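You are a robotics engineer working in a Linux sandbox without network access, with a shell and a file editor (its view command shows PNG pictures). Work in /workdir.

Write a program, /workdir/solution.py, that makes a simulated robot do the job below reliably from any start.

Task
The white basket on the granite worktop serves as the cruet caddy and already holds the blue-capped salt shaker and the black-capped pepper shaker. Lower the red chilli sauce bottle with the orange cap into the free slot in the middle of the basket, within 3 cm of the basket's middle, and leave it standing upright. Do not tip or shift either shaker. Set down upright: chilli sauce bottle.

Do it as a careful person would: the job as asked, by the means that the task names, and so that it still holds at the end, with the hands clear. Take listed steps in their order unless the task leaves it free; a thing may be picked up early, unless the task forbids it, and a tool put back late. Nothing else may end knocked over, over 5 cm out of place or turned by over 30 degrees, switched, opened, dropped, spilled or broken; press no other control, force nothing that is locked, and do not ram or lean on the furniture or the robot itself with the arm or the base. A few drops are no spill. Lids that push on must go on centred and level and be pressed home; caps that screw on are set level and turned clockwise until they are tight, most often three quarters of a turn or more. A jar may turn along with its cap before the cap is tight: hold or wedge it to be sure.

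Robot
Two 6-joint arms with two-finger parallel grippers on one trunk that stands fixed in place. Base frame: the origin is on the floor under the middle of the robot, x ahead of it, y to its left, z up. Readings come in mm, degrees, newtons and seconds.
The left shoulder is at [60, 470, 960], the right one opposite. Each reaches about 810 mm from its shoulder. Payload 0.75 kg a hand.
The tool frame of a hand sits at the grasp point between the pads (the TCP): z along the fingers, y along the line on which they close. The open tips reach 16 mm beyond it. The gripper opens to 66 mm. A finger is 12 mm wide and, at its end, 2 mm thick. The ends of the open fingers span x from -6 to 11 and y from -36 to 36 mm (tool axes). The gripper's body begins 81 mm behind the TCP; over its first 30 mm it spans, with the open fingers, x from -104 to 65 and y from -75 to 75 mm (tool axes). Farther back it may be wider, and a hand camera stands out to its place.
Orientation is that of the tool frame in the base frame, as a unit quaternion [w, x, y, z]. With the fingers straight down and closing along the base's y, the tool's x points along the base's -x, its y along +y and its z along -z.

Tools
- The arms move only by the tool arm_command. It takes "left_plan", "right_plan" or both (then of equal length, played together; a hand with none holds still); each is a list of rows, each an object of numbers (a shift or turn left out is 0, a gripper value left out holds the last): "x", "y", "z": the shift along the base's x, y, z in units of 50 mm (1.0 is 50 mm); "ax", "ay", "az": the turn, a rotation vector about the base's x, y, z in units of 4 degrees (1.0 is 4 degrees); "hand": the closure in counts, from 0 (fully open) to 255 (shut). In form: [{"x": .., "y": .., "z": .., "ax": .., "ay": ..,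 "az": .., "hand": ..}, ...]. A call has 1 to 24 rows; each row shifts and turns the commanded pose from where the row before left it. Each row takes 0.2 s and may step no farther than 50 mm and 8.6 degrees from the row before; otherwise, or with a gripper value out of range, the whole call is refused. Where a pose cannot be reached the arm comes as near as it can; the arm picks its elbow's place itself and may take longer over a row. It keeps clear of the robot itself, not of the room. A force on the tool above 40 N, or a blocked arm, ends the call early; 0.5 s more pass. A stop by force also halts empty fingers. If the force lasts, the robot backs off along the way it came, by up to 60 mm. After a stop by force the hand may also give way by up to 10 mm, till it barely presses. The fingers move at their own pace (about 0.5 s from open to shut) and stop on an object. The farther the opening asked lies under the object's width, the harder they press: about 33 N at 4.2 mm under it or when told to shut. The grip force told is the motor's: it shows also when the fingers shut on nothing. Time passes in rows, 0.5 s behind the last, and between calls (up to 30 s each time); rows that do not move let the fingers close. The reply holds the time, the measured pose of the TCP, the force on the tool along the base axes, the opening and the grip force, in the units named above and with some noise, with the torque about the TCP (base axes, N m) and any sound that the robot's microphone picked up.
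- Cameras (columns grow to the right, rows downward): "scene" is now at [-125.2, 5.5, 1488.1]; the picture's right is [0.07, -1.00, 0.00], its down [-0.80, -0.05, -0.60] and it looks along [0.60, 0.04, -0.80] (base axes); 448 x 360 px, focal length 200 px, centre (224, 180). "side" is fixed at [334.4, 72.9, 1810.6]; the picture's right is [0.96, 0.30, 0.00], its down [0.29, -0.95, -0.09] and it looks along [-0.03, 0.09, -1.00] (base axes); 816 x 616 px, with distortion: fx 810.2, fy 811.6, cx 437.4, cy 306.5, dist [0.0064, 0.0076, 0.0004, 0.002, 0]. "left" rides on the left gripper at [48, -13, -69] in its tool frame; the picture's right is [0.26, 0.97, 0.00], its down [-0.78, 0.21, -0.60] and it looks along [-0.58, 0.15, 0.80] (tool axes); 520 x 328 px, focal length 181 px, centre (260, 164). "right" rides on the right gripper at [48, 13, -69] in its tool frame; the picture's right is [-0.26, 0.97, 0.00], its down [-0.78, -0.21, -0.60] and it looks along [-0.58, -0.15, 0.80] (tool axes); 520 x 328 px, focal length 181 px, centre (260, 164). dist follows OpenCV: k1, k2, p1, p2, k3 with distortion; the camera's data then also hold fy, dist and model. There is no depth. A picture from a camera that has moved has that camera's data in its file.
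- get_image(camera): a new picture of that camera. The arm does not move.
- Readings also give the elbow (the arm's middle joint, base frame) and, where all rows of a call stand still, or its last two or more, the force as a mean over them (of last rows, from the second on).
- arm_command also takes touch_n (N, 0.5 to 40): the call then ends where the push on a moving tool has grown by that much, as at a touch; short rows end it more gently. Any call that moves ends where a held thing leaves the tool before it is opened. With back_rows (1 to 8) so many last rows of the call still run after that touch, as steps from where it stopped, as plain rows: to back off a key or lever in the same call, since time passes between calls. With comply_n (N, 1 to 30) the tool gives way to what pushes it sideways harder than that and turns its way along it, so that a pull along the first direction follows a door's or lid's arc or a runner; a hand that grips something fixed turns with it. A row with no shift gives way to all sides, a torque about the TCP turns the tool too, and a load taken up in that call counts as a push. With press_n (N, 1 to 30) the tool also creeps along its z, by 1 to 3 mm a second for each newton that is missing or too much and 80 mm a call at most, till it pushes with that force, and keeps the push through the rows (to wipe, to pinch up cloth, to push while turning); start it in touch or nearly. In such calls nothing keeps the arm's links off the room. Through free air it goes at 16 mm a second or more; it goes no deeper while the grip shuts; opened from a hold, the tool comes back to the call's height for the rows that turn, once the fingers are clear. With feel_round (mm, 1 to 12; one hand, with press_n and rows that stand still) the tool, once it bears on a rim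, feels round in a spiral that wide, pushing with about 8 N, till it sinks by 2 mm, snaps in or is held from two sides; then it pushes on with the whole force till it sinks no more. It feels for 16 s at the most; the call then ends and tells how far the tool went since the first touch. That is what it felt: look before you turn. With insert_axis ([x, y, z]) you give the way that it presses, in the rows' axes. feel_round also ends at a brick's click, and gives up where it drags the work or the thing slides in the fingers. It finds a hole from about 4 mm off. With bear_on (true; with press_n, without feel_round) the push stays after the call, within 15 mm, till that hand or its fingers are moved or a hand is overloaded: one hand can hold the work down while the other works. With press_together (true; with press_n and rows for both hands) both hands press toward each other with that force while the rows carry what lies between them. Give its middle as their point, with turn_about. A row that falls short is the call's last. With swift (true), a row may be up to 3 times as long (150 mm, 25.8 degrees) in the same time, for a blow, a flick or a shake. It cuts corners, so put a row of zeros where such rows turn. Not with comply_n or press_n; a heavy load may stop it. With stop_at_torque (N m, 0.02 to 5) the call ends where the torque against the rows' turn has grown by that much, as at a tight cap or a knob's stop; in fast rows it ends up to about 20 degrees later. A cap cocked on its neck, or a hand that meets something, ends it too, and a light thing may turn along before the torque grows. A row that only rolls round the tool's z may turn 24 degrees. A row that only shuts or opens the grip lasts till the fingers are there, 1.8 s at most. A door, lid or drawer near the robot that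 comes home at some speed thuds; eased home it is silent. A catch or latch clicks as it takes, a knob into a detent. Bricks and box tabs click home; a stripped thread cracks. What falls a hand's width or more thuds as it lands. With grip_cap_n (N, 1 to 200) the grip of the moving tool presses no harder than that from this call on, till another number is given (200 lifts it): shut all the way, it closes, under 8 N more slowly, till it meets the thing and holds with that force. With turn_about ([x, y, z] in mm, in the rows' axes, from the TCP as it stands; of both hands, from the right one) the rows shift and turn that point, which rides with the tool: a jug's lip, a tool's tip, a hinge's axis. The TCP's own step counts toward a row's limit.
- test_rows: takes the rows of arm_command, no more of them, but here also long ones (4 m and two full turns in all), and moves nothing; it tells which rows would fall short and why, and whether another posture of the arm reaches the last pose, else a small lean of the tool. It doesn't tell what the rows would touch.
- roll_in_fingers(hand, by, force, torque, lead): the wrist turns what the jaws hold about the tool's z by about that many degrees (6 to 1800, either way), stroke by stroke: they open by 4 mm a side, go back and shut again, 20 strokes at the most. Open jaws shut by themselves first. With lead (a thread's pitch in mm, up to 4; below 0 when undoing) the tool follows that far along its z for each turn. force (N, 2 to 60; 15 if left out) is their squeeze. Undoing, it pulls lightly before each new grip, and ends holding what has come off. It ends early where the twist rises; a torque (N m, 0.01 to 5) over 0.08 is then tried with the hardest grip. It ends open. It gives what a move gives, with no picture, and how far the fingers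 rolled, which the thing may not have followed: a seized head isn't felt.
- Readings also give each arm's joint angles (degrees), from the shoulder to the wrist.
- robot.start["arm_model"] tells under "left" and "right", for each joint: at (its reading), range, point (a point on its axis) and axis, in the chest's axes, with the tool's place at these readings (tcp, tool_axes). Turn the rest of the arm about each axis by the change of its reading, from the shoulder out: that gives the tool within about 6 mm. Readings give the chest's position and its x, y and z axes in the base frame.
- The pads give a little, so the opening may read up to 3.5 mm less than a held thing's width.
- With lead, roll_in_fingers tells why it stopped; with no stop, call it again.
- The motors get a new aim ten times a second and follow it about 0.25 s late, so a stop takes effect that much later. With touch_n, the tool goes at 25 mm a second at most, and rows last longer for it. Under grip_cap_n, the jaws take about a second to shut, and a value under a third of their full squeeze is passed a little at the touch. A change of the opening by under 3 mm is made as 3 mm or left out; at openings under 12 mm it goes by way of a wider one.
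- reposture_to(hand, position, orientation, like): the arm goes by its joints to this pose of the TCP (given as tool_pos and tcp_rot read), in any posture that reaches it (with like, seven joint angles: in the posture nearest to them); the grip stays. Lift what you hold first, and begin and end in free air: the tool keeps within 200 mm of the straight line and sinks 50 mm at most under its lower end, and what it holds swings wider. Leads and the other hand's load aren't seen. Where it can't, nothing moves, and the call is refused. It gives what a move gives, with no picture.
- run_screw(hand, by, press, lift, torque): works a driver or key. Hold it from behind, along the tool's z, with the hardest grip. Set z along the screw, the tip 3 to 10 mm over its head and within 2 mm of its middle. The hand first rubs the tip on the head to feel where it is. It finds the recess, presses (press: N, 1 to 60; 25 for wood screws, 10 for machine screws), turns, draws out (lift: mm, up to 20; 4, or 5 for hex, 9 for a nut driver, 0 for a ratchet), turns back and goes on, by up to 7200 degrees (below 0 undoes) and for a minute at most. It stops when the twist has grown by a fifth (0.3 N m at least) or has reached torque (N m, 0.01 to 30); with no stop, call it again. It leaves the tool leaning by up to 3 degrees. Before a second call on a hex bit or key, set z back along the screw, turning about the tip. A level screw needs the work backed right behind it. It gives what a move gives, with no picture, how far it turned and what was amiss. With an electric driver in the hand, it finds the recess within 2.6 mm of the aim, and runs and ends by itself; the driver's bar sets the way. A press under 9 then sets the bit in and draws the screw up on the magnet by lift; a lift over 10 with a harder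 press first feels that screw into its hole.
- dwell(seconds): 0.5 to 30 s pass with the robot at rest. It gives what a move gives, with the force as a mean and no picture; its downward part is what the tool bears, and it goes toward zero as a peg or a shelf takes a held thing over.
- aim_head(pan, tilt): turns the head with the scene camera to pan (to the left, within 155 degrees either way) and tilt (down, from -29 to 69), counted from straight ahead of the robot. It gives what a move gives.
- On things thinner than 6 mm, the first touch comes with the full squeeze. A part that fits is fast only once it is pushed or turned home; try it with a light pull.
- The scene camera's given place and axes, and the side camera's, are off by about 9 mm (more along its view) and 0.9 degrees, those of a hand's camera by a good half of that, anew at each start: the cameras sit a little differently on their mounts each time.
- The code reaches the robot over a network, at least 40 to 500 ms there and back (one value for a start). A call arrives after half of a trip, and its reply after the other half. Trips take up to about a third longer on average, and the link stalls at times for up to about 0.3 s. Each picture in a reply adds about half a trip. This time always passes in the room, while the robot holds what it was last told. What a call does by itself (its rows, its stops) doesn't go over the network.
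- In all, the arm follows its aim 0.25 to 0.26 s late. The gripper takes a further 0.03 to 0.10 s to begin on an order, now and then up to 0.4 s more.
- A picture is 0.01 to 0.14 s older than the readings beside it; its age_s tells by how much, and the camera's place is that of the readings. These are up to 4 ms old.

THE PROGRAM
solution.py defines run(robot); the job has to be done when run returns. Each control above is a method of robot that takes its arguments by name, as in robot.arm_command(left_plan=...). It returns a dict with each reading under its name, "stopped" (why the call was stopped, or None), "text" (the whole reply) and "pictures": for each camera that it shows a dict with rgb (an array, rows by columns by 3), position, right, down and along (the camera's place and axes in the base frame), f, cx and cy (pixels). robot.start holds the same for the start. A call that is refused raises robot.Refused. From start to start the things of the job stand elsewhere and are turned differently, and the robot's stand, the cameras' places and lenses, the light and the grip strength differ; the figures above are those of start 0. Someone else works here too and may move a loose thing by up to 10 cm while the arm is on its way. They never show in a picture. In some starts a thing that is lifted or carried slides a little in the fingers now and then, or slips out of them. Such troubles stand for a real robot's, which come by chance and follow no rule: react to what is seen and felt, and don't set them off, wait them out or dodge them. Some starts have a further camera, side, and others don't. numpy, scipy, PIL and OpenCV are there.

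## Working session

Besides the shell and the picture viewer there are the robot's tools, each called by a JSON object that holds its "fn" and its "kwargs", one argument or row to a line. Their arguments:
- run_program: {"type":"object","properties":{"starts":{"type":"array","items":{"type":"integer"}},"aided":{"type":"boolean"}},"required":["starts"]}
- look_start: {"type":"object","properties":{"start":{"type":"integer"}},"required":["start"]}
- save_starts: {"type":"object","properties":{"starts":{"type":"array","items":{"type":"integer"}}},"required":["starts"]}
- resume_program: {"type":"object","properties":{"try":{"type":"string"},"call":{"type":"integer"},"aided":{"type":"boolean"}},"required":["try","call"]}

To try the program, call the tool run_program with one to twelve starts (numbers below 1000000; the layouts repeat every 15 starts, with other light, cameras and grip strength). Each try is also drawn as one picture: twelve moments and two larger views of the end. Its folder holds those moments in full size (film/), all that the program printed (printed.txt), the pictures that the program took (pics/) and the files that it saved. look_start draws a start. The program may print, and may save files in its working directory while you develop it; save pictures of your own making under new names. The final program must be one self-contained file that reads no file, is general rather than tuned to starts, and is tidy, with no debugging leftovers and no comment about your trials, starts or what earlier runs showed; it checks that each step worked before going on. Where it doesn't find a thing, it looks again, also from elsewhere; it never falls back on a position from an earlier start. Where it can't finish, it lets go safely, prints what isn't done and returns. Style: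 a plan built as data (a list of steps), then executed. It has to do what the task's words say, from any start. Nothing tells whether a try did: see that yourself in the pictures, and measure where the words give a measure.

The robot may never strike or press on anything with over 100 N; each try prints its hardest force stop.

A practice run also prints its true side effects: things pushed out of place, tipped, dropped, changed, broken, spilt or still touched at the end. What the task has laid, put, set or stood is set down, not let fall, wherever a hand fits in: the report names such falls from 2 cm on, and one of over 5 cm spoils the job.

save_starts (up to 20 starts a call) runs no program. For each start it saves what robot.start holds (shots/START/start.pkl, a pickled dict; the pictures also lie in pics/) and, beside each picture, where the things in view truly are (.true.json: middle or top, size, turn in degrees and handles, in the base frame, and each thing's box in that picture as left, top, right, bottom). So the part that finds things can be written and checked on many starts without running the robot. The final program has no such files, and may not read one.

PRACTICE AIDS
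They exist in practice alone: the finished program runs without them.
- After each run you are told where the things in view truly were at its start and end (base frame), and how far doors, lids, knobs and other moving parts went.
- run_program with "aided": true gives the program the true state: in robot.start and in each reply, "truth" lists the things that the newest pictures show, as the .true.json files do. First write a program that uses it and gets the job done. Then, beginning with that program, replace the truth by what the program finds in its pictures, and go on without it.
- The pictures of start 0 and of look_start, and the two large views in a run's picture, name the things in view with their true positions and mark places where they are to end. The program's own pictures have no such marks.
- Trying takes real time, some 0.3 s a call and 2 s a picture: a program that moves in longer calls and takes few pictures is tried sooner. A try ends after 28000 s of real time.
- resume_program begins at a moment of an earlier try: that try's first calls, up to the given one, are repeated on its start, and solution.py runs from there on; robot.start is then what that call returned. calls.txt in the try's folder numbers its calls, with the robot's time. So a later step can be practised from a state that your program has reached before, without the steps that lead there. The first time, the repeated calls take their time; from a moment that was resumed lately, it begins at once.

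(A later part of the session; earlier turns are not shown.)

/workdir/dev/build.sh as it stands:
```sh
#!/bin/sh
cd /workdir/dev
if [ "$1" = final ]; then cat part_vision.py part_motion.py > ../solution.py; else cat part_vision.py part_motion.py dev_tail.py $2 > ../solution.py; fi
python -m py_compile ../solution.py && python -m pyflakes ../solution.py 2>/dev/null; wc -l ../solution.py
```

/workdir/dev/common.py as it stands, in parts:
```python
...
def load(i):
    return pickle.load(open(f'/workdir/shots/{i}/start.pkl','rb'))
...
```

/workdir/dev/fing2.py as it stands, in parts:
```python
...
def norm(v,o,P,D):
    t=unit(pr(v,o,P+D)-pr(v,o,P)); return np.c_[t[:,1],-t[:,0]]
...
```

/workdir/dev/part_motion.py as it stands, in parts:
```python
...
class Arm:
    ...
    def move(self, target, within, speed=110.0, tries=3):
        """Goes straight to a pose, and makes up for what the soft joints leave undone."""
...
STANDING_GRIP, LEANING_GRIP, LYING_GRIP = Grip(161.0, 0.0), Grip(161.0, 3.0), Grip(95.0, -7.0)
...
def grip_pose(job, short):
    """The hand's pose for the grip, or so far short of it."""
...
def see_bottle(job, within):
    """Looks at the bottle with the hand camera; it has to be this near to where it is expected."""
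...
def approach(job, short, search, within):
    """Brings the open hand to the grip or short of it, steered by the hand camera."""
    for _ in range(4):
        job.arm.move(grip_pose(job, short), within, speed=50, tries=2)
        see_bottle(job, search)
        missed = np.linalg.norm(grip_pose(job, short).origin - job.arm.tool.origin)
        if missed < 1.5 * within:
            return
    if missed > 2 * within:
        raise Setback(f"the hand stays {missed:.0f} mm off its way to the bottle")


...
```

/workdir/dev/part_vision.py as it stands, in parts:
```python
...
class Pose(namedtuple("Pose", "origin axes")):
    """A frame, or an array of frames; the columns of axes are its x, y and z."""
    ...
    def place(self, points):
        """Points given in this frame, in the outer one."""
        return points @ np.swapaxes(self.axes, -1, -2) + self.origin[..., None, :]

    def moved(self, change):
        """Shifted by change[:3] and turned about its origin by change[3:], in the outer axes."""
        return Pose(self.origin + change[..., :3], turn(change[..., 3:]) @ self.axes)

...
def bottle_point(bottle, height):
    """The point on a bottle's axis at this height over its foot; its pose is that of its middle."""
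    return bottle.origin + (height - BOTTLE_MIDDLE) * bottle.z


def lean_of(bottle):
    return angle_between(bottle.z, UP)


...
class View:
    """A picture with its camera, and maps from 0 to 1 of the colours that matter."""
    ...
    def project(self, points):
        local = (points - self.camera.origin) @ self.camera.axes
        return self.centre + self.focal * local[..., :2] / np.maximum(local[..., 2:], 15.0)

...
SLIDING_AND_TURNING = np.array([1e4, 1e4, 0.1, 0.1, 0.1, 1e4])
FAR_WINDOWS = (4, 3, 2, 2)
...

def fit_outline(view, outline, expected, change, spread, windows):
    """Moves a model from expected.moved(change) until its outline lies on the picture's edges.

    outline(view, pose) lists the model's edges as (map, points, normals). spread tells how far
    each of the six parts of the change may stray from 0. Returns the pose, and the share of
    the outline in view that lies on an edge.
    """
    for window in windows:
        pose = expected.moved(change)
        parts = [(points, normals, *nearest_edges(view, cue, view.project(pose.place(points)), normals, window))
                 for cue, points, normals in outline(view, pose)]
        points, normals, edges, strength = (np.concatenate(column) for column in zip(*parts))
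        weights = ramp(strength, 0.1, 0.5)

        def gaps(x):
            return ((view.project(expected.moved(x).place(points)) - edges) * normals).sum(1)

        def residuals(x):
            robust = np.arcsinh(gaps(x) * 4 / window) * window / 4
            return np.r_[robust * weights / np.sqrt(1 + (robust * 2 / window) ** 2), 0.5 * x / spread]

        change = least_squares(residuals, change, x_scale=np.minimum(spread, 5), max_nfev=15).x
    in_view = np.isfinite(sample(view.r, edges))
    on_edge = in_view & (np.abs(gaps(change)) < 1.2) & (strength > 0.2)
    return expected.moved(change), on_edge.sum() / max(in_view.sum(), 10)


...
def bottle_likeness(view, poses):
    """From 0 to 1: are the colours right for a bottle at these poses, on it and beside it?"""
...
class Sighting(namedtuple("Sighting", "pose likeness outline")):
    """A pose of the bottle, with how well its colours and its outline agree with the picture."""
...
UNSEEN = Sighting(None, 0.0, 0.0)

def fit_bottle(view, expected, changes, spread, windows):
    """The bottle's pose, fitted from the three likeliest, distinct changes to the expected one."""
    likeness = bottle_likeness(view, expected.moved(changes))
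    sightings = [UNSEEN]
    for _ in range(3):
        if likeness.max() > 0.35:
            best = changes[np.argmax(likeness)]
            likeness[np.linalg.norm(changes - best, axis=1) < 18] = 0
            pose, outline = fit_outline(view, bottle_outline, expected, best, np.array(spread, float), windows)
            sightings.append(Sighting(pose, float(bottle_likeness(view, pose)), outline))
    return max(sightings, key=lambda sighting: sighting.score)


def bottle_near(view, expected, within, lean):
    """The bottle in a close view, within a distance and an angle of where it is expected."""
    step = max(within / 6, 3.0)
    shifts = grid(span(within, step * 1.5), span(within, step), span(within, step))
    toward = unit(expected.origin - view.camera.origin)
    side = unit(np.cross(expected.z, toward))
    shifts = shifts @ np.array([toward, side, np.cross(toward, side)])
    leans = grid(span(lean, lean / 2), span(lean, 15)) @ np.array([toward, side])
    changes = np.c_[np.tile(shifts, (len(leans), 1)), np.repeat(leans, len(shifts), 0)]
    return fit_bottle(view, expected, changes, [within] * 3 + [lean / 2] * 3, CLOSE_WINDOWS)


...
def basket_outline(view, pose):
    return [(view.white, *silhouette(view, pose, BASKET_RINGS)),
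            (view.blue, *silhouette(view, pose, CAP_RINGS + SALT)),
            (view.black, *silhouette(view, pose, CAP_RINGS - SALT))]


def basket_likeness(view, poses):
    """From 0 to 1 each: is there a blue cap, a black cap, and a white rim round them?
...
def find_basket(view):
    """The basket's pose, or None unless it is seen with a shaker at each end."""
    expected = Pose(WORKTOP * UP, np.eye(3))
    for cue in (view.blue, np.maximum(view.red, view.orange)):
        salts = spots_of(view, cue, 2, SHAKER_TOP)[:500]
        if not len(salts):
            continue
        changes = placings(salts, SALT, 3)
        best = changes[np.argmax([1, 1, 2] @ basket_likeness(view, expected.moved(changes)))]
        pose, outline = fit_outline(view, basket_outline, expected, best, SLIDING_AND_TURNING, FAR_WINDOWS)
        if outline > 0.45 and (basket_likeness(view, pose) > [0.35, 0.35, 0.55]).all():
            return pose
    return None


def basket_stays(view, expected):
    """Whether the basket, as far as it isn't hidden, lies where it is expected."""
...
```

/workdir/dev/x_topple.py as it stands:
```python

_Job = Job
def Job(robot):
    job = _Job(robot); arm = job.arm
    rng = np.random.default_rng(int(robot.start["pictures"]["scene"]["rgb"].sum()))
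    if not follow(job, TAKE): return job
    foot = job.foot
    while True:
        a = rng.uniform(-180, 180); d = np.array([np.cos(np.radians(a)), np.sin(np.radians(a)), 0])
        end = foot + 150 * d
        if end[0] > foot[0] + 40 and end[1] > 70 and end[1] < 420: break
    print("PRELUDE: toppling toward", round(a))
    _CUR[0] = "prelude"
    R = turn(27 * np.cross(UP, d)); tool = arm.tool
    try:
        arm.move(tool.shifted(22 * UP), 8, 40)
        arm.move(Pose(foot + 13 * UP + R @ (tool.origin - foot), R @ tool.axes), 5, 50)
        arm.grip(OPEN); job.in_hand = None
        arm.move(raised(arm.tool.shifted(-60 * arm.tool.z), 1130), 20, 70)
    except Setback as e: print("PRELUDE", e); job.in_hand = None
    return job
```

View /workdir/runs/020_start172/film.png

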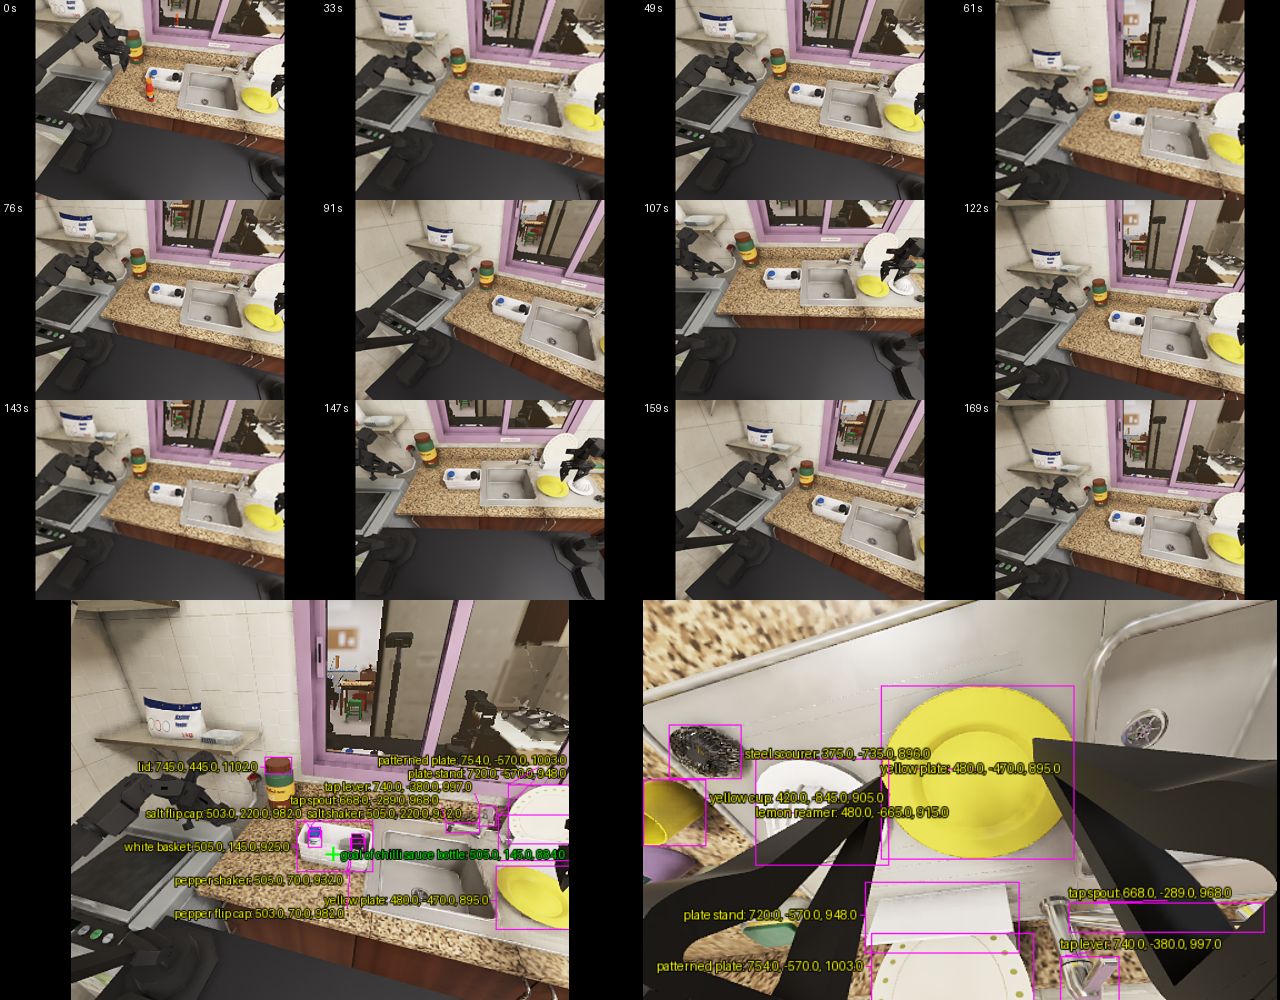

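```bash
cd /workdir/dev; python show2.py 020_start167 | sed -n 8,40p | cut -c1-200; python show2.py 020_start168 | sed -n 8,70p | grep -v "^clear\|^let go\|^withdraw" | cut -c1-200; ls ../runs/020_start170/pics | head -30
```

```text
grip it        ok  t  20 op 28 foot [296, 198, 880] lean 0 q567 [1, 25, 5] inh [0, 0, -2] c1.62
clear the view ok  t  34 op 66 foot [297, 197, 880] lean 0 q567 [6, 65, -1]
find the bottl ok  t  35 op 66 foot [281, 202, 904] lean 90 q567 [6, 65, -1] r0.93 r1.34 r1.48 r1.71
   grip 95.0 pitch [0.0, -0.0, -1.0] roll -123 basket [464, 186]
look at the bo ok  t  42 op 66 foot [288, 213, 916] lean 91 q567 [5, 102, 120] c1.71
come close to  ok  t  46 op 66 foot [287, 212, 912] lean 91 q567 [5, 76, 118] c1.59
put the finger ok  t  49 op 66 foot [286, 211, 911] lean 91 q567 [6, 62, 118] c1.37
grip it        ok  t  51 op 46 foot [288, 212, 909] lean 90 q567 [6, 62, 119] inh [1, 0, 9] c1.44
      rows 18 [  0.   0. 199.] -> [286, 308, 965] F [-1, 1, 0] stopped in row 7 (left hand): the held thing left the tool; 
stand the bott BAD t  55 op  0 foot [285, 212, 958] lean 89 q567 [5, 74, 120] inh [1, 0, 9] c1.38
let go         ok  t  57 op 66 foot [286, 211, 911] lean 91 q567 [5, 74, 120]
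withdraw the h ok  t  59 op 66 foot [286, 211, 911] lean 91 q567 [5, 94, 121]
clear the view ok  t  65 op 66 foot [286, 211, 911] lean 91 q567 [0, 67, 8]
find the bottl ok  t  66 op 66 foot [274, 203, 904] lean 90 q567 [0, 67, 8] r0.94 r1.30 r1.51 r1.66
   grip 95.0 pitch [0.0, -0.0, -1.0] roll -123 basket [464, 186]
look at the bo ok  t  73 op 66 foot [282, 216, 913] lean 88 q567 [5, 102, 121] c1.63
come close to  ok  t  78 op 66 foot [281, 214, 913] lean 91 q567 [5, 75, 120] c1.60 c1.56
put the finger ok  t  81 op 66 foot [280, 214, 911] lean 91 q567 [6, 62, 118] c1.34
grip it        ok  t  84 op 47 foot [281, 214, 911] lean 91 q567 [6, 62, 118] inh [1, 0, 8] c1.38
      rows 18 [  0.   0. 200.] -> [281, 308, 1016] F [-2, 2, -2] stopped in row 10 (left hand): the held thing left the tool;
stand the bott BAD t  88 op  0 foot [281, 212, 1012] lean 90 q567 [5, 85, 121] inh [1, 0, 7] c1.40
let go         ok  t  90 op 66 foot [280, 214, 911] lean 91 q567 [5, 85, 121]
withdraw the h ok  t  93 op 66 foot [280, 214, 911] lean 91 q567 [5, 104, 123]
clear the view ok  t  96 op 66 foot [280, 214, 911] lean 91 q567 [0, 68, 7]
find the bottl BAD t 107 op 66 foot [280, 214, 911] lean 91 q567 [4, 98, 1] r0.00 r0.00 r0.00 r0.00 r0.00 r0.00 r0.00 r0.00 r0.00 r0.00 r0.00 r0.00 r0.00 r0.00 r0.00 r0.00
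clear the view ok  t 110 op 66 foot [280, 214, 911] lean 91 q567 [12, 68, -11]
find the bottl BAD t 121 op 66 foot [280, 214, 911] lean 91 q567 [4, 97, 2] r0.00 r0.00 r0.00 r0.00 r0.00 r0.00 r0.00 r0.00 r0.00 r0.00 r0.00 r0.00 r0.00 r0.00 r0.00 r0.00
clear the view ok  t 124 op 66 foot [280, 214, 911] lean 91 q567 [10, 68, -8]
find the bottl BAD t 135 op 66 foot [280, 214, 911] lean 91 q567 [4, 97, 2] r0.00 r0.00 r0.00 r0.00 r0.00 r0.00 r0.00 r0.00 r0.00 r0.00 r0.00 r0.00 r0.00 r0.00 r0.00 r0.00
clear the view ok  t 138 op 66 foot [280, 214, 911] lean 91 q567 [11, 68, -10]
find the bottl BAD t 149 op 66 foot [280, 214, 911] lean 91 q567 [4, 97, 2] r0.00 r0.00 r0.00 r0.00 r0.00 r0.00 r0.00 r0.00 r0.00 r0.00 r0.00 r0.00 r0.00 r0.00 r0.00 r0.00
clear the view ok  t 152 op 66 foot [280, 214, 911] lean 91 q567 [11, 68, -9]
find the bottl BAD t 163 op 66 foot [280, 214, 911] lean 91 q567 [4, 97, 2] r0.00 r0.00 r0.00 r0.00 r0.00 r0.00 r0.00 r0.00 r0.00 r0.00 r0.00 r0.00 r0.00 r0.00 r0.00 r0.00
grip it        ok  t  17 op 28 foot [317, 200, 880] lean 1 q567 [0, 24, -8] inh [0, 0, -3] c1.56
find the bottl ok  t  33 op 66 foot [316, 194, 904] lean 90 q567 [-12, 66, 8] r0.85 r1.24 r1.43 r1.67
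   grip 95.0 pitch [0.12, -0.12, -0.98] roll -2 basket [518, 149]
look at the bo ok  t  38 op 66 foot [331, 178, 890] lean 87 q567 [-4, 91, 0] c1.76
come close to  ok  t  42 op 66 foot [331, 184, 894] lean 88 q567 [-6, 67, 4] c1.51
put the finger BAD t  48 op 66 foot [327, 189, 895] lean 88 q567 [-7, 56, 2] c1.07 c0.96
find the bottl ok  t  59 op 66 foot [316, 194, 904] lean 90 q567 [-14, 65, 12] r0.85 r1.30 r1.43 r1.66
   grip 95.0 pitch [0.12, -0.12, -0.98] roll -2 basket [518, 148]
look at the bo ok  t  64 op 66 foot [331, 178, 890] lean 87 q567 [-4, 91, 0] c1.74
come close to  ok  t  69 op 66 foot [331, 185, 895] lean 88 q567 [-7, 66, 4] c1.51
put the finger BAD t  75 op 66 foot [327, 189, 895] lean 88 q567 [-7, 57, 3] c1.08 c0.92
find the bottl ok  t  86 op 66 foot [316, 194, 904] lean 90 q567 [-13, 66, 10] r0.85 r1.24 r1.42 r1.66
   grip 95.0 pitch [0.12, -0.12, -0.98] roll -2 basket [518, 148]
look at the bo ok  t  91 op 66 foot [331, 178, 889] lean 86 q567 [-5, 91, 0] c1.76
come close to  ok  t  96 op 66 foot [331, 185, 895] lean 88 q567 [-6, 67, 3] c1.51
put the finger BAD t 108 op 66 foot [326, 190, 894] lean 88 q567 [-7, 57, 1] c1.06 c1.04 c0.99 c1.07
find the bottl ok  t 118 op 66 foot [316, 194, 904] lean 90 q567 [-13, 66, 11] r0.86 r1.31 r1.42 r1.64
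   grip 95.0 pitch [0.12, -0.12, -0.98] roll -2 basket [518, 148]
look at the bo ok  t 123 op 66 foot [331, 178, 890] lean 87 q567 [-4, 91, 0] c1.71
come close to  ok  t 128 op 66 foot [331, 185, 895] lean 88 q567 [-6, 67, 3] c1.52
put the finger BAD t 136 op 66 foot [325, 191, 894] lean 88 q567 [-8, 56, 3] c1.00 c0.95
find the bottl ok  t 147 op 66 foot [316, 194, 904] lean 90 q567 [-14, 66, 11] r0.85 r1.28 r1.46 r1.65
   grip 95.0 pitch [0.12, -0.12, -0.98] roll -1 basket [518, 148]
look at the bo ok  t 152 op 66 foot [331, 178, 889] lean 86 q567 [-4, 92, -1] c1.71
come close to  ok  t 157 op 66 foot [331, 185, 895] lean 89 q567 [-6, 66, 4] c1.47
put the finger BAD t 171 op 66 foot [331, 185, 900] lean 92 q567 [-7, 57, 3] c1.00 c1.06 c1.05 c1.05
find the bottl ok  t 182 op 66 foot [316, 193, 904] lean 90 q567 [-14, 66, 11] r0.83 r1.34 r1.44 r1.65
   grip 95.0 pitch [0.14, 0.13, -0.98] roll -2 basket [518, 148]
look at the bo ok  t 187 op 66 foot [327, 176, 897] lean 88 q567 [-15, 103, 4] c1.67
come close to  ok  t 195 op 66 foot [335, 184, 889] lean 87 q567 [-16, 83, 6] c1.44 c1.41
put the finger ok  t 197 op 66 foot [333, 186, 893] lean 88 q567 [-17, 73, 8] c1.16
grip it        ok  t 200 op 46 foot [334, 186, 893] lean 88 q567 [-17, 73, 8] inh [2, 2, 5] c1.14
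stand the bott ok  t 230 op 46 foot [315, 199, 887] lean 1 q567 [1, -78, -6] inh [0, 1, 5] c1.07 c1.36 c1.01 c1.04 c1.07 c1.08 c1.06 c0.99 c1.03
find the bottl ok  t 242 op 66 foot [331, 221, 880] lean 0 q567 [-1, 64, -6] r1.78 r1.54 r1.41 r1.38
   grip 161.0 pitch [0.56, -0.52, -0.64] roll 0 basket [521, 150]
look at the bo ok  t 245 op 66 foot [345, 208, 880] lean 0 q567 [-8, 58, 3] c1.73
come close to  ok  t 252 op 66 foot [338, 211, 880] lean 0 q567 [1, 34, -9] c1.66 c1.70
put the finger ok  t 255 op 66 foot [335, 213, 880] lean 0 q567 [0, 24, -7] c1.71
grip it        ok  t 257 op 28 foot [336, 212, 880] lean 1 q567 [-1, 24, -6] inh [3, 0, -2] c1.65
lift it off    ok  t 260 op 28 foot [334, 212, 908] lean 1 q567 [1, 32, -8] inh [3, 0, -2] c1.64
carry it up to ok  t 263 op 28 foot [389, 137, 917] lean 1 q567 [-1, 31, -7] inh [3, 0, -2] l1.42 c1.59
lift it over t ok  t 266 op 28 foot [395, 132, 1012] lean 2 q567 [0, 49, -8] inh [4, -1, -3] c1.57
carry it over  ok  t 270 op 28 foot [521, 142, 1010] lean 3 q567 [1, 58, -8] inh [3, 0, -2] c1.66
line it up wit ok  t 296 op 28 foot [514, 132, 1011] lean 1 q567 [0, 53, -8] inh [3, 0, -2] l1.41 c1.61 l1.45 c1.65 l1.38 c1.66 l1.44 c1.65 l1.44 c1.69
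lower it betwe ok  t 301 op 28 foot [505, 134, 936] lean 1 q567 [0, 38, -8] inh [4, 0, -2] c1.62 l1.22
set it down    ok  t 312 op 28 foot [530, 133, 884] lean 1 q567 [0, 27, -8] inh [3, 0, -2] c1.61 c1.64 c1.57 c1.57
check that it  ok  t 316 op 66 foot [530, 133, 884] lean 1 q567 [1, 36, -10] c1.77
000_left.json
000_left.png
000_right.json
000_right.png
000_scene.json
000_scene.png
000_side.json
000_side.png
006_scene.json
006_scene.png
007_left.json
007_left.png
009_left.json
009_left.png
013_left.json
013_left.png
016_left.json
016_left.png
019_left.json
019_left.png
031_scene.json
031_scene.png
033_scene.json
033_scene.png
035_scene.json
035_scene.png
037_scene.json
037_scene.png
038_side.json
038_side.png
```

```bash
cd /workdir/dev; python show2.py 020_start168 | head -4 | cut -c1-160; python show2.py -v 020_start168 | tail -42 | cut -c1-170; python - <<'E'
import sys; sys.path.insert(0,'/workdir/dev')
from common import *
from part_vision import *
L=pickle.load(open('/workdir/runs/020_start168/log.pkl','rb'))
for i,(t,r) in enumerate(L):
    if 'call' in r and r['call'][0]=='get_image' and 'scene' in r['pictures'] and t[:4] in('line','lowe','chec','find'):
        b=find_basket(View(r['pictures']['scene'])); nx=L[i+1][1]
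        print(t[:12],round(r['clock']),b and np.round(b.origin[:2],1), L[i+1][0]=='level' and (np.round(nx['pose'][0]),np.round(nx['expected'][0])))
E
```

```text
===== 020_start168
clear the view ok  t   3 op 66 foot None lean None q567 [2, 65, -2]
find the bottl ok  t   4 op 66 foot [314, 210, 880] lean 0 q567 [2, 65, -2] r1.79 r1.57 r1.46 r1.29
   grip 161.0 pitch [0.54, -0.55, -0.64] roll 0 basket [516, 148]
      rows 2 [-2.  3.  7.] -> [307, 245, 1088] F [8, -7, 4] 
come close to  ok  t 252 op 66 foot [338, 211, 880] lean 0 q567 [1, 34, -9] c1.66 c1.70
      rows 7 [ 31. -34. -38.] -> [335, 216, 1050] F [-7, 6, -4] 
      rows 2 [ 3. -5. -0.] -> [338, 211, 1050] F [-9, 8, -8] 
put the finger ok  t 255 op 66 foot [335, 213, 880] lean 0 q567 [0, 24, -7] c1.71
      rows 3 [0 0 0] -> [338, 211, 1050] F [-6, 8, 0] 
grip it        ok  t 257 op 28 foot [336, 212, 880] lean 1 q567 [-1, 24, -6] inh [3, 0, -2] c1.65
      rows 4 [ 1. -2. 35.] -> [339, 207, 1078] F [-5, 4, -12] 
lift it off    ok  t 260 op 28 foot [334, 212, 908] lean 1 q567 [1, 32, -8] inh [3, 0, -2] c1.64
      rows 9 [ 54. -75.   7.] -> [392, 135, 1087] F [-9, 11, -9] 
carry it up to ok  t 263 op 28 foot [389, 137, 917] lean 1 q567 [-1, 31, -7] inh [3, 0, -2] l1.42 c1.59
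      rows 9 [-2. -0. 95.] -> [392, 131, 1181] F [-11, 10, -15] 
lift it over t ok  t 266 op 28 foot [395, 132, 1012] lean 2 q567 [0, 49, -8] inh [4, -1, -3] c1.57
      rows 13 [137.   7.   0.] -> [531, 138, 1179] F [-20, 13, -18] 
carry it over  ok  t 270 op 28 foot [521, 142, 1010] lean 3 q567 [1, 58, -8] inh [3, 0, -2] c1.66
      rows 3 [-18.  -5.   2.] -> [520, 131, 1166] F [19, -13, 10] 
      rows 3 [-7.  2. 16.] -> [514, 131, 1181] F [15, -10, 5] 
      rows 3 [15.  4.  1.] -> [520, 137, 1199] F [-18, 12, -16] 
      rows 3 [  8.  -3. -17.] -> [530, 134, 1182] F [-19, 13, -17] 
      rows 3 [-16.  -2.  -1.] -> [522, 129, 1165] F [20, -15, 10] 
      rows 3 [-8.  2. 16.] -> [514, 131, 1183] F [16, -12, 7] 
      rows 3 [16.  3. -1.] -> [520, 139, 1198] F [-18, 12, -18] 
      rows 3 [  9.  -5. -16.] -> [530, 135, 1181] F [-19, 14, -17] 
      rows 3 [-17.  -3.   0.] -> [521, 129, 1164] F [21, -15, 10] 
      rows 3 [-8.  3. 17.] -> [514, 130, 1181] F [18, -14, 7] 
line it up wit ok  t 296 op 28 foot [514, 132, 1011] lean 1 q567 [0, 53, -8] inh [3, 0, -2] l1.41 c1.61 l1.45 c1.65 l1.38 c1.66 l1.44 c1.65 l1.44 c1.69
      rows 10 [  0.   1. -77.] -> [510, 132, 1106] F [17, -14, 4] 
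lower it betwe ok  t 301 op 28 foot [505, 134, 936] lean 1 q567 [0, 38, -8] inh [4, 0, -2] c1.62 l1.22
      rows 10 [ 20.   2. -30.] -> [523, 136, 1099] F [1, -2, 4] 
      rows 9 [  6.  -3. -30.] -> [529, 134, 1068] F [3, -2, 5] 
      rows 6 [  0.  -1. -20.] -> [530, 133, 1054] F [6, -5, 11] 
      rows 3 [-2.  1. -6.] -> [531, 132, 1054] F [11, -7, 15] 
set it down    ok  t 312 op 28 foot [530, 133, 884] lean 1 q567 [0, 27, -8] inh [3, 0, -2] c1.61 c1.64 c1.57 c1.57
      rows 3 [0 0 0] -> [530, 133, 1047] F [1, 0, 3] 
let go         ok  t 314 op 66 foot [530, 133, 884] lean 1 q567 [-1, 28, -8]
      rows 9 [-57.  48.  67.] -> [476, 178, 1099] F [15, -11, 3] 
withdraw the h ok  t 316 op 66 foot [530, 133, 884] lean 1 q567 [1, 36, -10]
check that it  ok  t 316 op 66 foot [530, 133, 884] lean 1 q567 [1, 36, -10] c1.77
      rows 3 [ 0.  0. 39.] -> [475, 180, 1132] F [-1, 1, -11] 
      rows 14 [-175.  220.   46.] -> [298, 400, 1196] F [4, -4, 3] 
take the hand  ok  t 322 op 66 foot [530, 133, 884] lean 1 q567 [-12, 66, 6]
check that it  ok  t 323 op 66 foot [530, 133, 884] lean 1 q567 [-12, 66, 6] r1.52 r1.51Traceback (most recent call last):
  File "<stdin>", line 8, in <module>
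KeyError: 'clock'
```

```bash
cd /workdir/dev; cat > t_rounds.py <<'E'
import sys; sys.path.insert(0,'/workdir/dev')
from common import *
from part_vision import *
for pat in sys.argv[1:]:
  out=[]
  for d in sorted(glob.glob('/workdir/runs/'+pat)):
    try: L=pickle.load(open(d+'/log.pkl','rb'))
    except Exception: continue
    n=sum(1 for t,r in L if t=='level' and r['step'].startswith('line'))
    S=[r for t,r in L if t=='state' and r['step'].startswith('lower') and r['ok']]
    if S:
        r=S[-1]; f=bottle_point(Pose(*r['bottle']),0); e=r['basket'][0]-f
        out.append(f"{d.split('start')[-1]}:{n}({e[0]:.0f},{e[1]:.0f})")
  print(pat,*out)
E
python t_rounds.py '011*' '012*' '016*' '017*' '018*' '020*'
```

```text
011* 110:1(-1,-4) 111:1(3,1) 112:2(7,-1) 113:5(3,2) 114:1(1,-1) 115:1(-1,1) 116:1(-0,1) 117:1(1,-3) 118:1(-0,1) 119:1(0,1) 120:1(-1,0) 121:1(7,2)
012* 122:1(3,2) 123:1(4,1) 124:1(1,-1) 125:1(-1,3) 126:1(-0,1) 127:1(1,1) 128:1(7,-1) 129:1(1,1) 130:1(-4,1) 131:2(7,0) 132:2(-2,-2) 133:2(1,3)
016* 104:1(-1,1) 105:2(6,4) 107:1(-1,1) 119:1(1,1) 121:5(3,1) 123:1(1,-4) 133:2(6,1) 147:1(-1,-2)
017* 150:1(2,1) 151:1(-1,2) 152:1(1,3) 153:1(0,-1) 154:1(2,-2) 155:1(-1,0) 156:1(-2,-0) 157:1(3,-1) 158:2(1,3) 159:2(6,-1) 160:1(4,-3) 161:1(1,1)
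018* 105:2(6,-2) 116:2(-2,-0) 150:1(1,-2) 159:2(4,4) 161:1(3,2) 162:2(3,-0) 163:1(-1,-1) 164:1(-1,-0) 165:2(6,1) 166:1(1,2)
020* 168:5(21,2) 169:1(3,-3) 177:1(-1,-1)
```

```bash
cd /workdir/dev; python - <<'E'
import sys; sys.path.insert(0,'/workdir/dev')
from common import *
from part_vision import *
L=pickle.load(open('/workdir/runs/020_start168/log.pkl','rb'))
for i,(t,r) in enumerate(L):
    if 'call' in r and r['call'][0]=='get_image' and 'scene' in r['pictures'] and t[:4] in('line','lowe','chec','find'):
        b=find_basket(View(r['pictures']['scene'])); nx=L[i+1][1]
        print(t[:12],b and np.round(b.origin[:2],1), L[i+1][0]=='level' and (np.round(nx['pose'][0]),np.round(nx['expected'][0]), round(lean_of(Pose(*nx['expected'])),1)))
for t,r in L:
    if t=='state' and r['step'] in('grip it',): print(r['higher'], Rotation.from_matrix(r['askew']).as_rotvec(degrees=True).round(1))
E
```

```text
find the bot [515.7 147.5] False
find the bot [518.5 148.6] False
find the bot [518.  148.4] False
find the bot [518.2 148.4] False
find the bot [517.9 148.2] False
find the bot [517.8 148.1] False
find the bot [517.8 148.2] False
find the bot [521.4 150.1] False
line it up w [506.2 147. ] (array([ 520.,  153., 1095.]), array([ 525.,  141., 1095.]), 2.9)
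line it up w [520.7 150.4] (array([ 506.,  147., 1096.]), array([ 512.,  133., 1096.]), 0.2)
line it up w [506.1 146.9] (array([ 522.,  149., 1098.]), array([ 528.,  136., 1098.]), 0.2)
line it up w [520.7 150.2] (array([ 506.,  147., 1098.]), array([ 512.,  133., 1098.]), 0.6)
line it up w [506.  146.9] (array([ 523.,  151., 1097.]), array([ 528.,  138., 1097.]), 0.6)
lower it bet [520.3 149.8] (array([ 500.,  148., 1021.]), array([ 505.,  134., 1021.]), 0.5)
check that i [521.3 149.9] False
-7.889373539464714 [-0.1  1.9 -5.4]
-7.889373539464714 [-0.1  1.9 -5.4]
-7.8823503373611175 [-0.1  2.3 -5.4]
```

```bash
cd /workdir/dev; cat > t_alt.py <<'E'
import sys; sys.path.insert(0,'/workdir/dev')
from common import *
from part_vision import *
from PIL import Image, ImageDraw
L=pickle.load(open('/workdir/runs/020_start168/log.pkl','rb'))
P=[r['pictures']['scene'] for t,r in L if 'call' in r and r['call'][0]=='get_image' and 'scene' in r['pictures'] and t[:4]=='line'][:2]
ims=[]
for p in P:
    v=View(p); b=find_basket(v); c=v.project(b.origin[None]+[0,0,60])[0].astype(int); K=8
    im=Image.fromarray(p['rgb']).crop((c[0]-45,c[1]-45,c[0]+45,c[1]+35)).resize((90*K,80*K),Image.BICUBIC); d=ImageDraw.Draw(im)
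    for cue,pts,n in basket_outline(v,b):
        for q in (v.project(b.place(pts))+0.5-[c[0]-45,c[1]-45])*K: d.ellipse((q[0]-1.5,q[1]-1.5,q[0]+1.5,q[1]+1.5),fill=(0,255,0))
    ims.append(np.asarray(im))
    for dx in (-16,-8,0,8,16):
        pose,o=fit_outline(v,basket_outline,b,np.array([dx,0,0,0,0,0.]),SLIDING_AND_TURNING,FAR_WINDOWS); print(dx,pose.origin.round(1),round(o,2),basket_likeness(v,pose).round(2))
Image.fromarray(np.hstack(ims)).save('m.png')
E
python t_alt.py
```

```text
-16 [506.2 147.  880. ] 0.54 [0.94 0.84 0.8 ]
-8 [506.2 147.  880. ] 0.54 [0.94 0.84 0.8 ]
0 [506.2 147.  880. ] 0.54 [0.94 0.84 0.8 ]
8 [520.6 150.1 880. ] 0.74 [0.88 0.89 0.75]
16 [520.5 150.1 880. ] 0.74 [0.88 0.9  0.75]
-16 [520.9 150.4 880. ] 0.76 [0.88 0.9  0.74]
-8 [520.9 150.4 880. ] 0.74 [0.87 0.9  0.74]
0 [520.8 150.4 880. ] 0.74 [0.88 0.9  0.74]
8 [520.9 150.5 880. ] 0.75 [0.87 0.89 0.74]
16 [520.9 150.4 880. ] 0.73 [0.88 0.9  0.74]
```

View /workdir/dev/m.png

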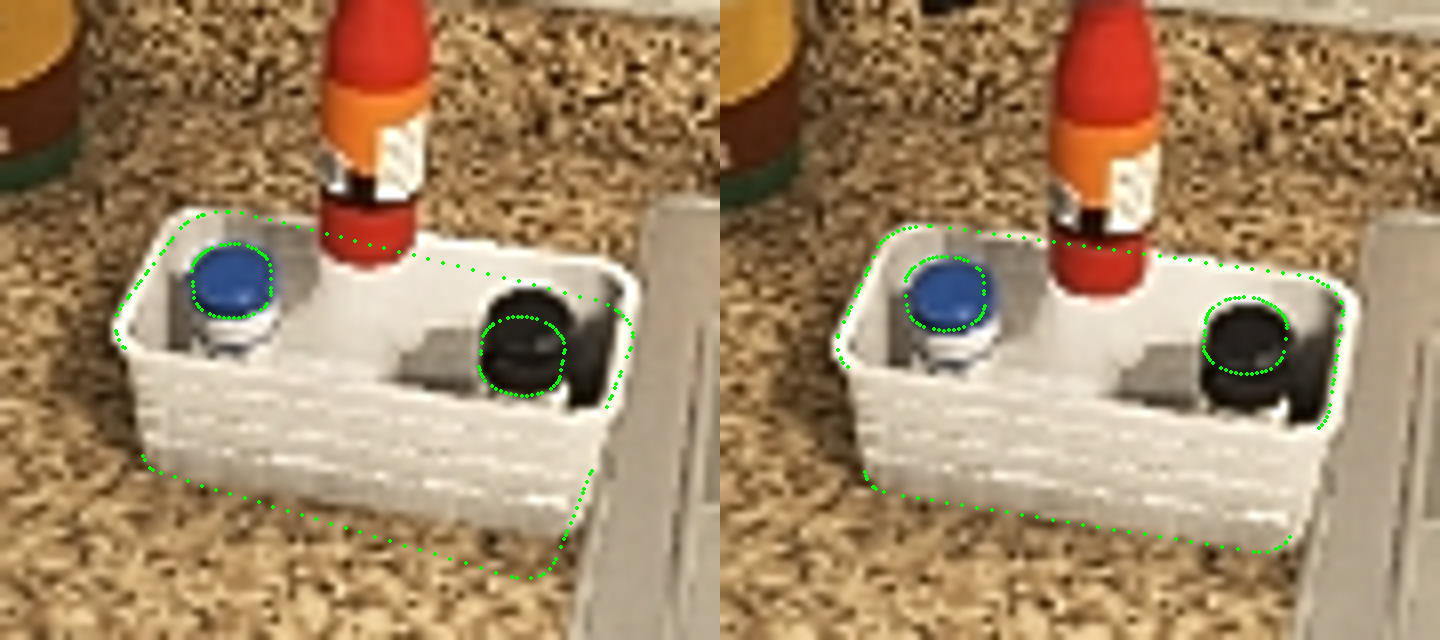

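```bash
cd /workdir/dev; python - <<'E'
s=open('part_vision.py').read()
old=s[s.index('def fit_bottle(view'):s.index('def bottle_near(')]
new='''def fit_bottle(view, expected, changes, spread, windows):
    """The bottle's pose, fitted from the likeliest of these changes to the expected one."""
    sightings = [UNSEEN]
    for change in likeliest(changes, bottle_likeness(view, expected.moved(changes)), 3, apart=18):
        pose, outline = fit_outline(view, bottle_outline, expected, change, np.array(spread, float), windows)
        sightings.append(Sighting(pose, float(bottle_likeness(view, pose)), outline))
    return max(sightings, key=lambda sighting: sighting.score)


'''
s=s.replace(old,new)
old='''def fit_outline(view, outline,'''
new='''def likeliest(changes, likeness, count, apart):
    """Up to so many of the likeliest changes, none near another, for a fit to begin from."""
    for _ in range(count):
        if likeness.max() > 0.35:
            best = changes[np.argmax(likeness)]
            likeness = likeness * (np.linalg.norm(changes - best, axis=1) >= apart)
            yield best


'''+old
assert s.count(old)==1; s=s.replace(old,new)
old=s[s.index("        best = changes[np.argmax([1, 1, 2]"):s.index("    return None\n\n\ndef basket_stays")]
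new='''        likeness = [0.25, 0.25, 0.5] @ basket_likeness(view, expected.moved(changes))
        fits = [fit_outline(view, basket_outline, expected, change, SLIDING_AND_TURNING, FAR_WINDOWS)
                for change in likeliest(changes, likeness, 4, apart=12)]
        for pose, outline in sorted(fits, key=lambda fit: -fit[1]):
            if outline > 0.45 and (basket_likeness(view, pose) > [0.35, 0.35, 0.55]).all():
                return pose
'''
s=s.replace(old,new); open('part_vision.py','w').write(s)
E
cat > t_multi.py <<'E'
import sys,time; sys.path.insert(0,'/workdir/dev')
from common import *
import part_vision as N, old_vision_017 as O
from multiprocessing import Pool
def one(d):
    try: L=pickle.load(open(d+'/log.pkl','rb'))
    except Exception: return []
    out=[]
    for t,r in L:
        if 'call' in r and r['call'][0]=='get_image' and 'scene' in r['pictures'] and t[:4] in('line','lowe','chec','find') and len(out)<9:
            p=r['pictures']['scene']; t0=time.process_time(); a=O.find_basket(O.View(p)); t1=time.process_time(); b=N.find_basket(N.View(p)); t2=time.process_time()
            nan=np.full(3,np.nan)
            out.append((d.split('/')[-1],t[:4],a.origin if a else nan,b.origin if b else nan,t1-t0,t2-t1,tuple(np.round(p['along'],1))))
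    return out
if __name__=='__main__':
    ds=sorted(d for p in('011','012','013','015','016','017','018','020') for d in glob.glob(f'/workdir/runs/{p}*'))
    with Pool(2) as P: R=P.map(one,ds,1)
    pickle.dump(R,open('multi.pkl','wb'))
    n=0;ea=[];eb=[]
    for rs in R:
        if not rs: continue
        m=np.nanmedian([r[3] for r in rs],0)
        for r in rs:
            a,b=np.linalg.norm(r[2]-m),np.linalg.norm(r[3]-m); ea.append(a); eb.append(b)
            if not(a<4 and b<4): print(r[0],r[1],round(a,1),round(b,1),r[6] if r[6]!=rs[0][6] else '')
    print(len(ea),'old >4:',np.sum(np.array(ea)>4),'none',np.isnan(ea).sum(),'new >4:',np.sum(np.array(eb)>4),'none',np.isnan(eb).sum(),'cpu',np.mean([r[4] for rs in R for r in rs]),np.mean([r[5] for rs in R for r in rs]))
E
OMP_NUM_THREADS=1 OPENBLAS_NUM_THREADS=1 python t_multi.py
```

```text
011_start112 chec 10.1 0.5 
011_start113 line 14.9 2.0 
011_start113 line 14.5 1.4 
011_start113 chec 15.7 0.1 
012_start131 find 0.7 5.8 
012_start133 find 4.1 3.8 
013_start113 find 5.0 5.9 
013_start113 find 5.1 5.4 
013_start113 line 5.0 5.0 
013_start113 line nan 1.1 
013_start113 line 11.0 10.8 (np.float64(0.7), np.float64(0.4), np.float64(-0.6))
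013_start113 line nan 10.6 
013_start113 line 10.6 3.3 (np.float64(0.7), np.float64(0.4), np.float64(-0.6))
013_start113 line nan 11.4 
015_start105 lowe 8.7 0.4 
015_start147 find 6.0 6.0 (np.float64(0.7), np.float64(0.4), np.float64(-0.6))
015_start147 find 7.9 7.8 (np.float64(0.6), np.float64(0.0), np.float64(-0.8))
015_start147 find 5.7 5.7 (np.float64(0.7), np.float64(0.4), np.float64(-0.6))
015_start147 find 8.2 8.2 (np.float64(0.6), np.float64(0.0), np.float64(-0.8))
016_start105 find 9.1 9.1 
016_start133 find 4.9 4.7 
017_start158 find 1.6 6.6 
017_start159 find 7.1 7.3 
017_start159 find 7.0 7.0 
018_start105 line 8.0 6.4 
018_start105 lowe 8.7 6.1 
018_start105 chec 9.1 9.5 
018_start159 find 5.0 0.4 
020_start168 line 12.1 2.3 
020_start172 find 5.5 5.5 (np.float64(0.7), np.float64(0.4), np.float64(-0.6))
020_start172 find 5.4 5.4 (np.float64(0.6), np.float64(0.0), np.float64(-0.8))
020_start172 find 6.1 6.2 (np.float64(0.7), np.float64(0.4), np.float64(-0.6))
020_start172 find 5.7 5.7 (np.float64(0.6), np.float64(0.0), np.float64(-0.8))
376 old >4: 28 none 3 new >4: 23 none 0 cpu 0.06995124443351063 0.19908959400265944
```

```bash
cd /workdir/dev; cat > t_alt.py <<'E'
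import sys; sys.path.insert(0,'/workdir/dev')
from common import *
from part_vision import *
from PIL import Image, ImageDraw
ims=[]
for run,idx in [('018_start105',(0,3,5,6)),('017_start159',(0,2)),('017_start158',(0,1))]:
  L=pickle.load(open(f'/workdir/runs/{run}/log.pkl','rb'))
  P=[(t,r['pictures']['scene']) for t,r in L if 'call' in r and r['call'][0]=='get_image' and 'scene' in r['pictures'] and t[:4] in('line','lowe','chec','find')]
  for i in idx:
    t,p=P[i]
    v=View(p); b=find_basket(v); c=v.project(b.origin[None]+[0,0,60])[0].astype(int); K=5
    im=Image.fromarray(p['rgb']).crop((c[0]-38,c[1]-35,c[0]+38,c[1]+30)).resize((76*K,65*K),Image.BICUBIC); d=ImageDraw.Draw(im)
    for cue,pts,n in basket_outline(v,b):
        for q in (v.project(b.place(pts))+0.5-[c[0]-38,c[1]-35])*K: d.ellipse((q[0]-1,q[1]-1,q[0]+1,q[1]+1),fill=(0,255,0))
    ims.append(np.asarray(im))
    print(run,t[:5],b.origin.round(1),round(np.degrees(np.arctan2(b.axes[1,0],b.axes[0,0])),1),[ (lambda f:(f[0].origin[0].round(0).item(),round(float(f[1]),2)))(fit_outline(v,basket_outline,b,np.array([dx,0,0,0,0,0.]),SLIDING_AND_TURNING,FAR_WINDOWS)) for dx in(-12,0,12)])
Image.fromarray(np.vstack([np.hstack(ims[:4]),np.hstack(ims[4:])])).save('m.png')
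E
python t_alt.py
```

```text
018_start105 find  [568.6 212.3 880. ] 94.9 [(569.0, 0.65), (569.0, 0.65), (568.0, 0.62)]
018_start105 line  [568.  212.7 880. ] 95.2 [(568.0, 0.61), (568.0, 0.6), (563.0, 0.53)]
018_start105 lower [561.9 212.7 880. ] 90.4 [(562.0, 0.49), (562.0, 0.5), (563.0, 0.5)]
018_start105 check [563.5 204.3 880. ] 91.8 [(564.0, 0.55), (569.0, 0.61), (564.0, 0.57)]
017_start159 find  [572.1 206.4 880. ] 96.3 [(572.0, 0.61), (572.0, 0.63), (572.0, 0.62)]
017_start159 line  [564.8 206.9 880. ] 90.6 [(565.0, 0.54), (565.0, 0.55), (565.0, 0.52)]
017_start158 find  [553.  200.8 880. ] 94.1 [(550.0, 0.69), (549.0, 0.67), (550.0, 0.69)]
017_start158 line  [547.7 196.2 880. ] 90.9 [(548.0, 0.69), (548.0, 0.68), (548.0, 0.69)]
```

View /workdir/dev/m.png

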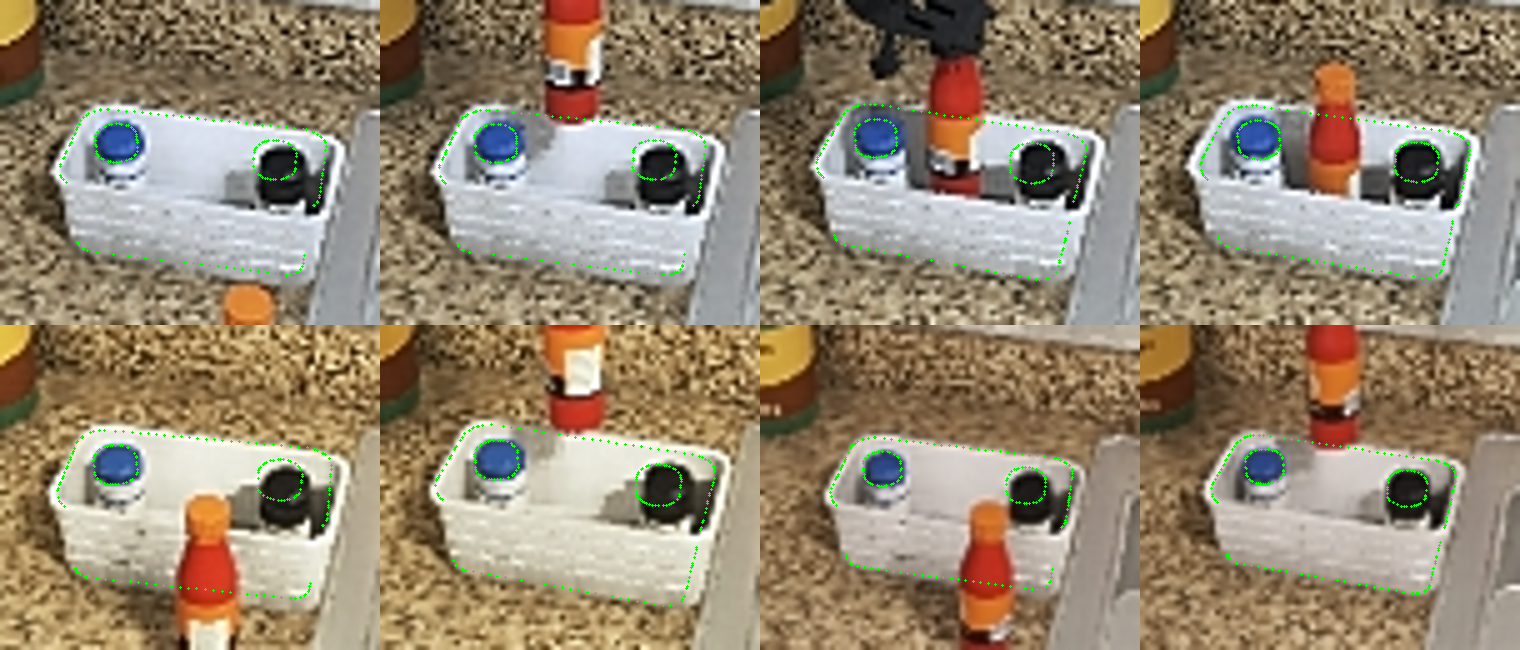

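```bash
cd /workdir/dev; python - <<'E'
s=open('part_motion.py').read()
old='''        job.arm.move(grip_pose(job, short), within, speed=50, tries=2)
        see_bottle(job, search)
'''
new='''        job.arm.move(grip_pose(job, short), within, speed=50, tries=2)
        if short > 0 or job.grip is not LYING_GRIP:  # else the label fills the picture
            see_bottle(job, search)
'''
assert old in s; s=s.replace(old,new); open('part_motion.py','w').write(s)
E
./build.sh dev x_topple.py
```

```text
1180 ../solution.py
```

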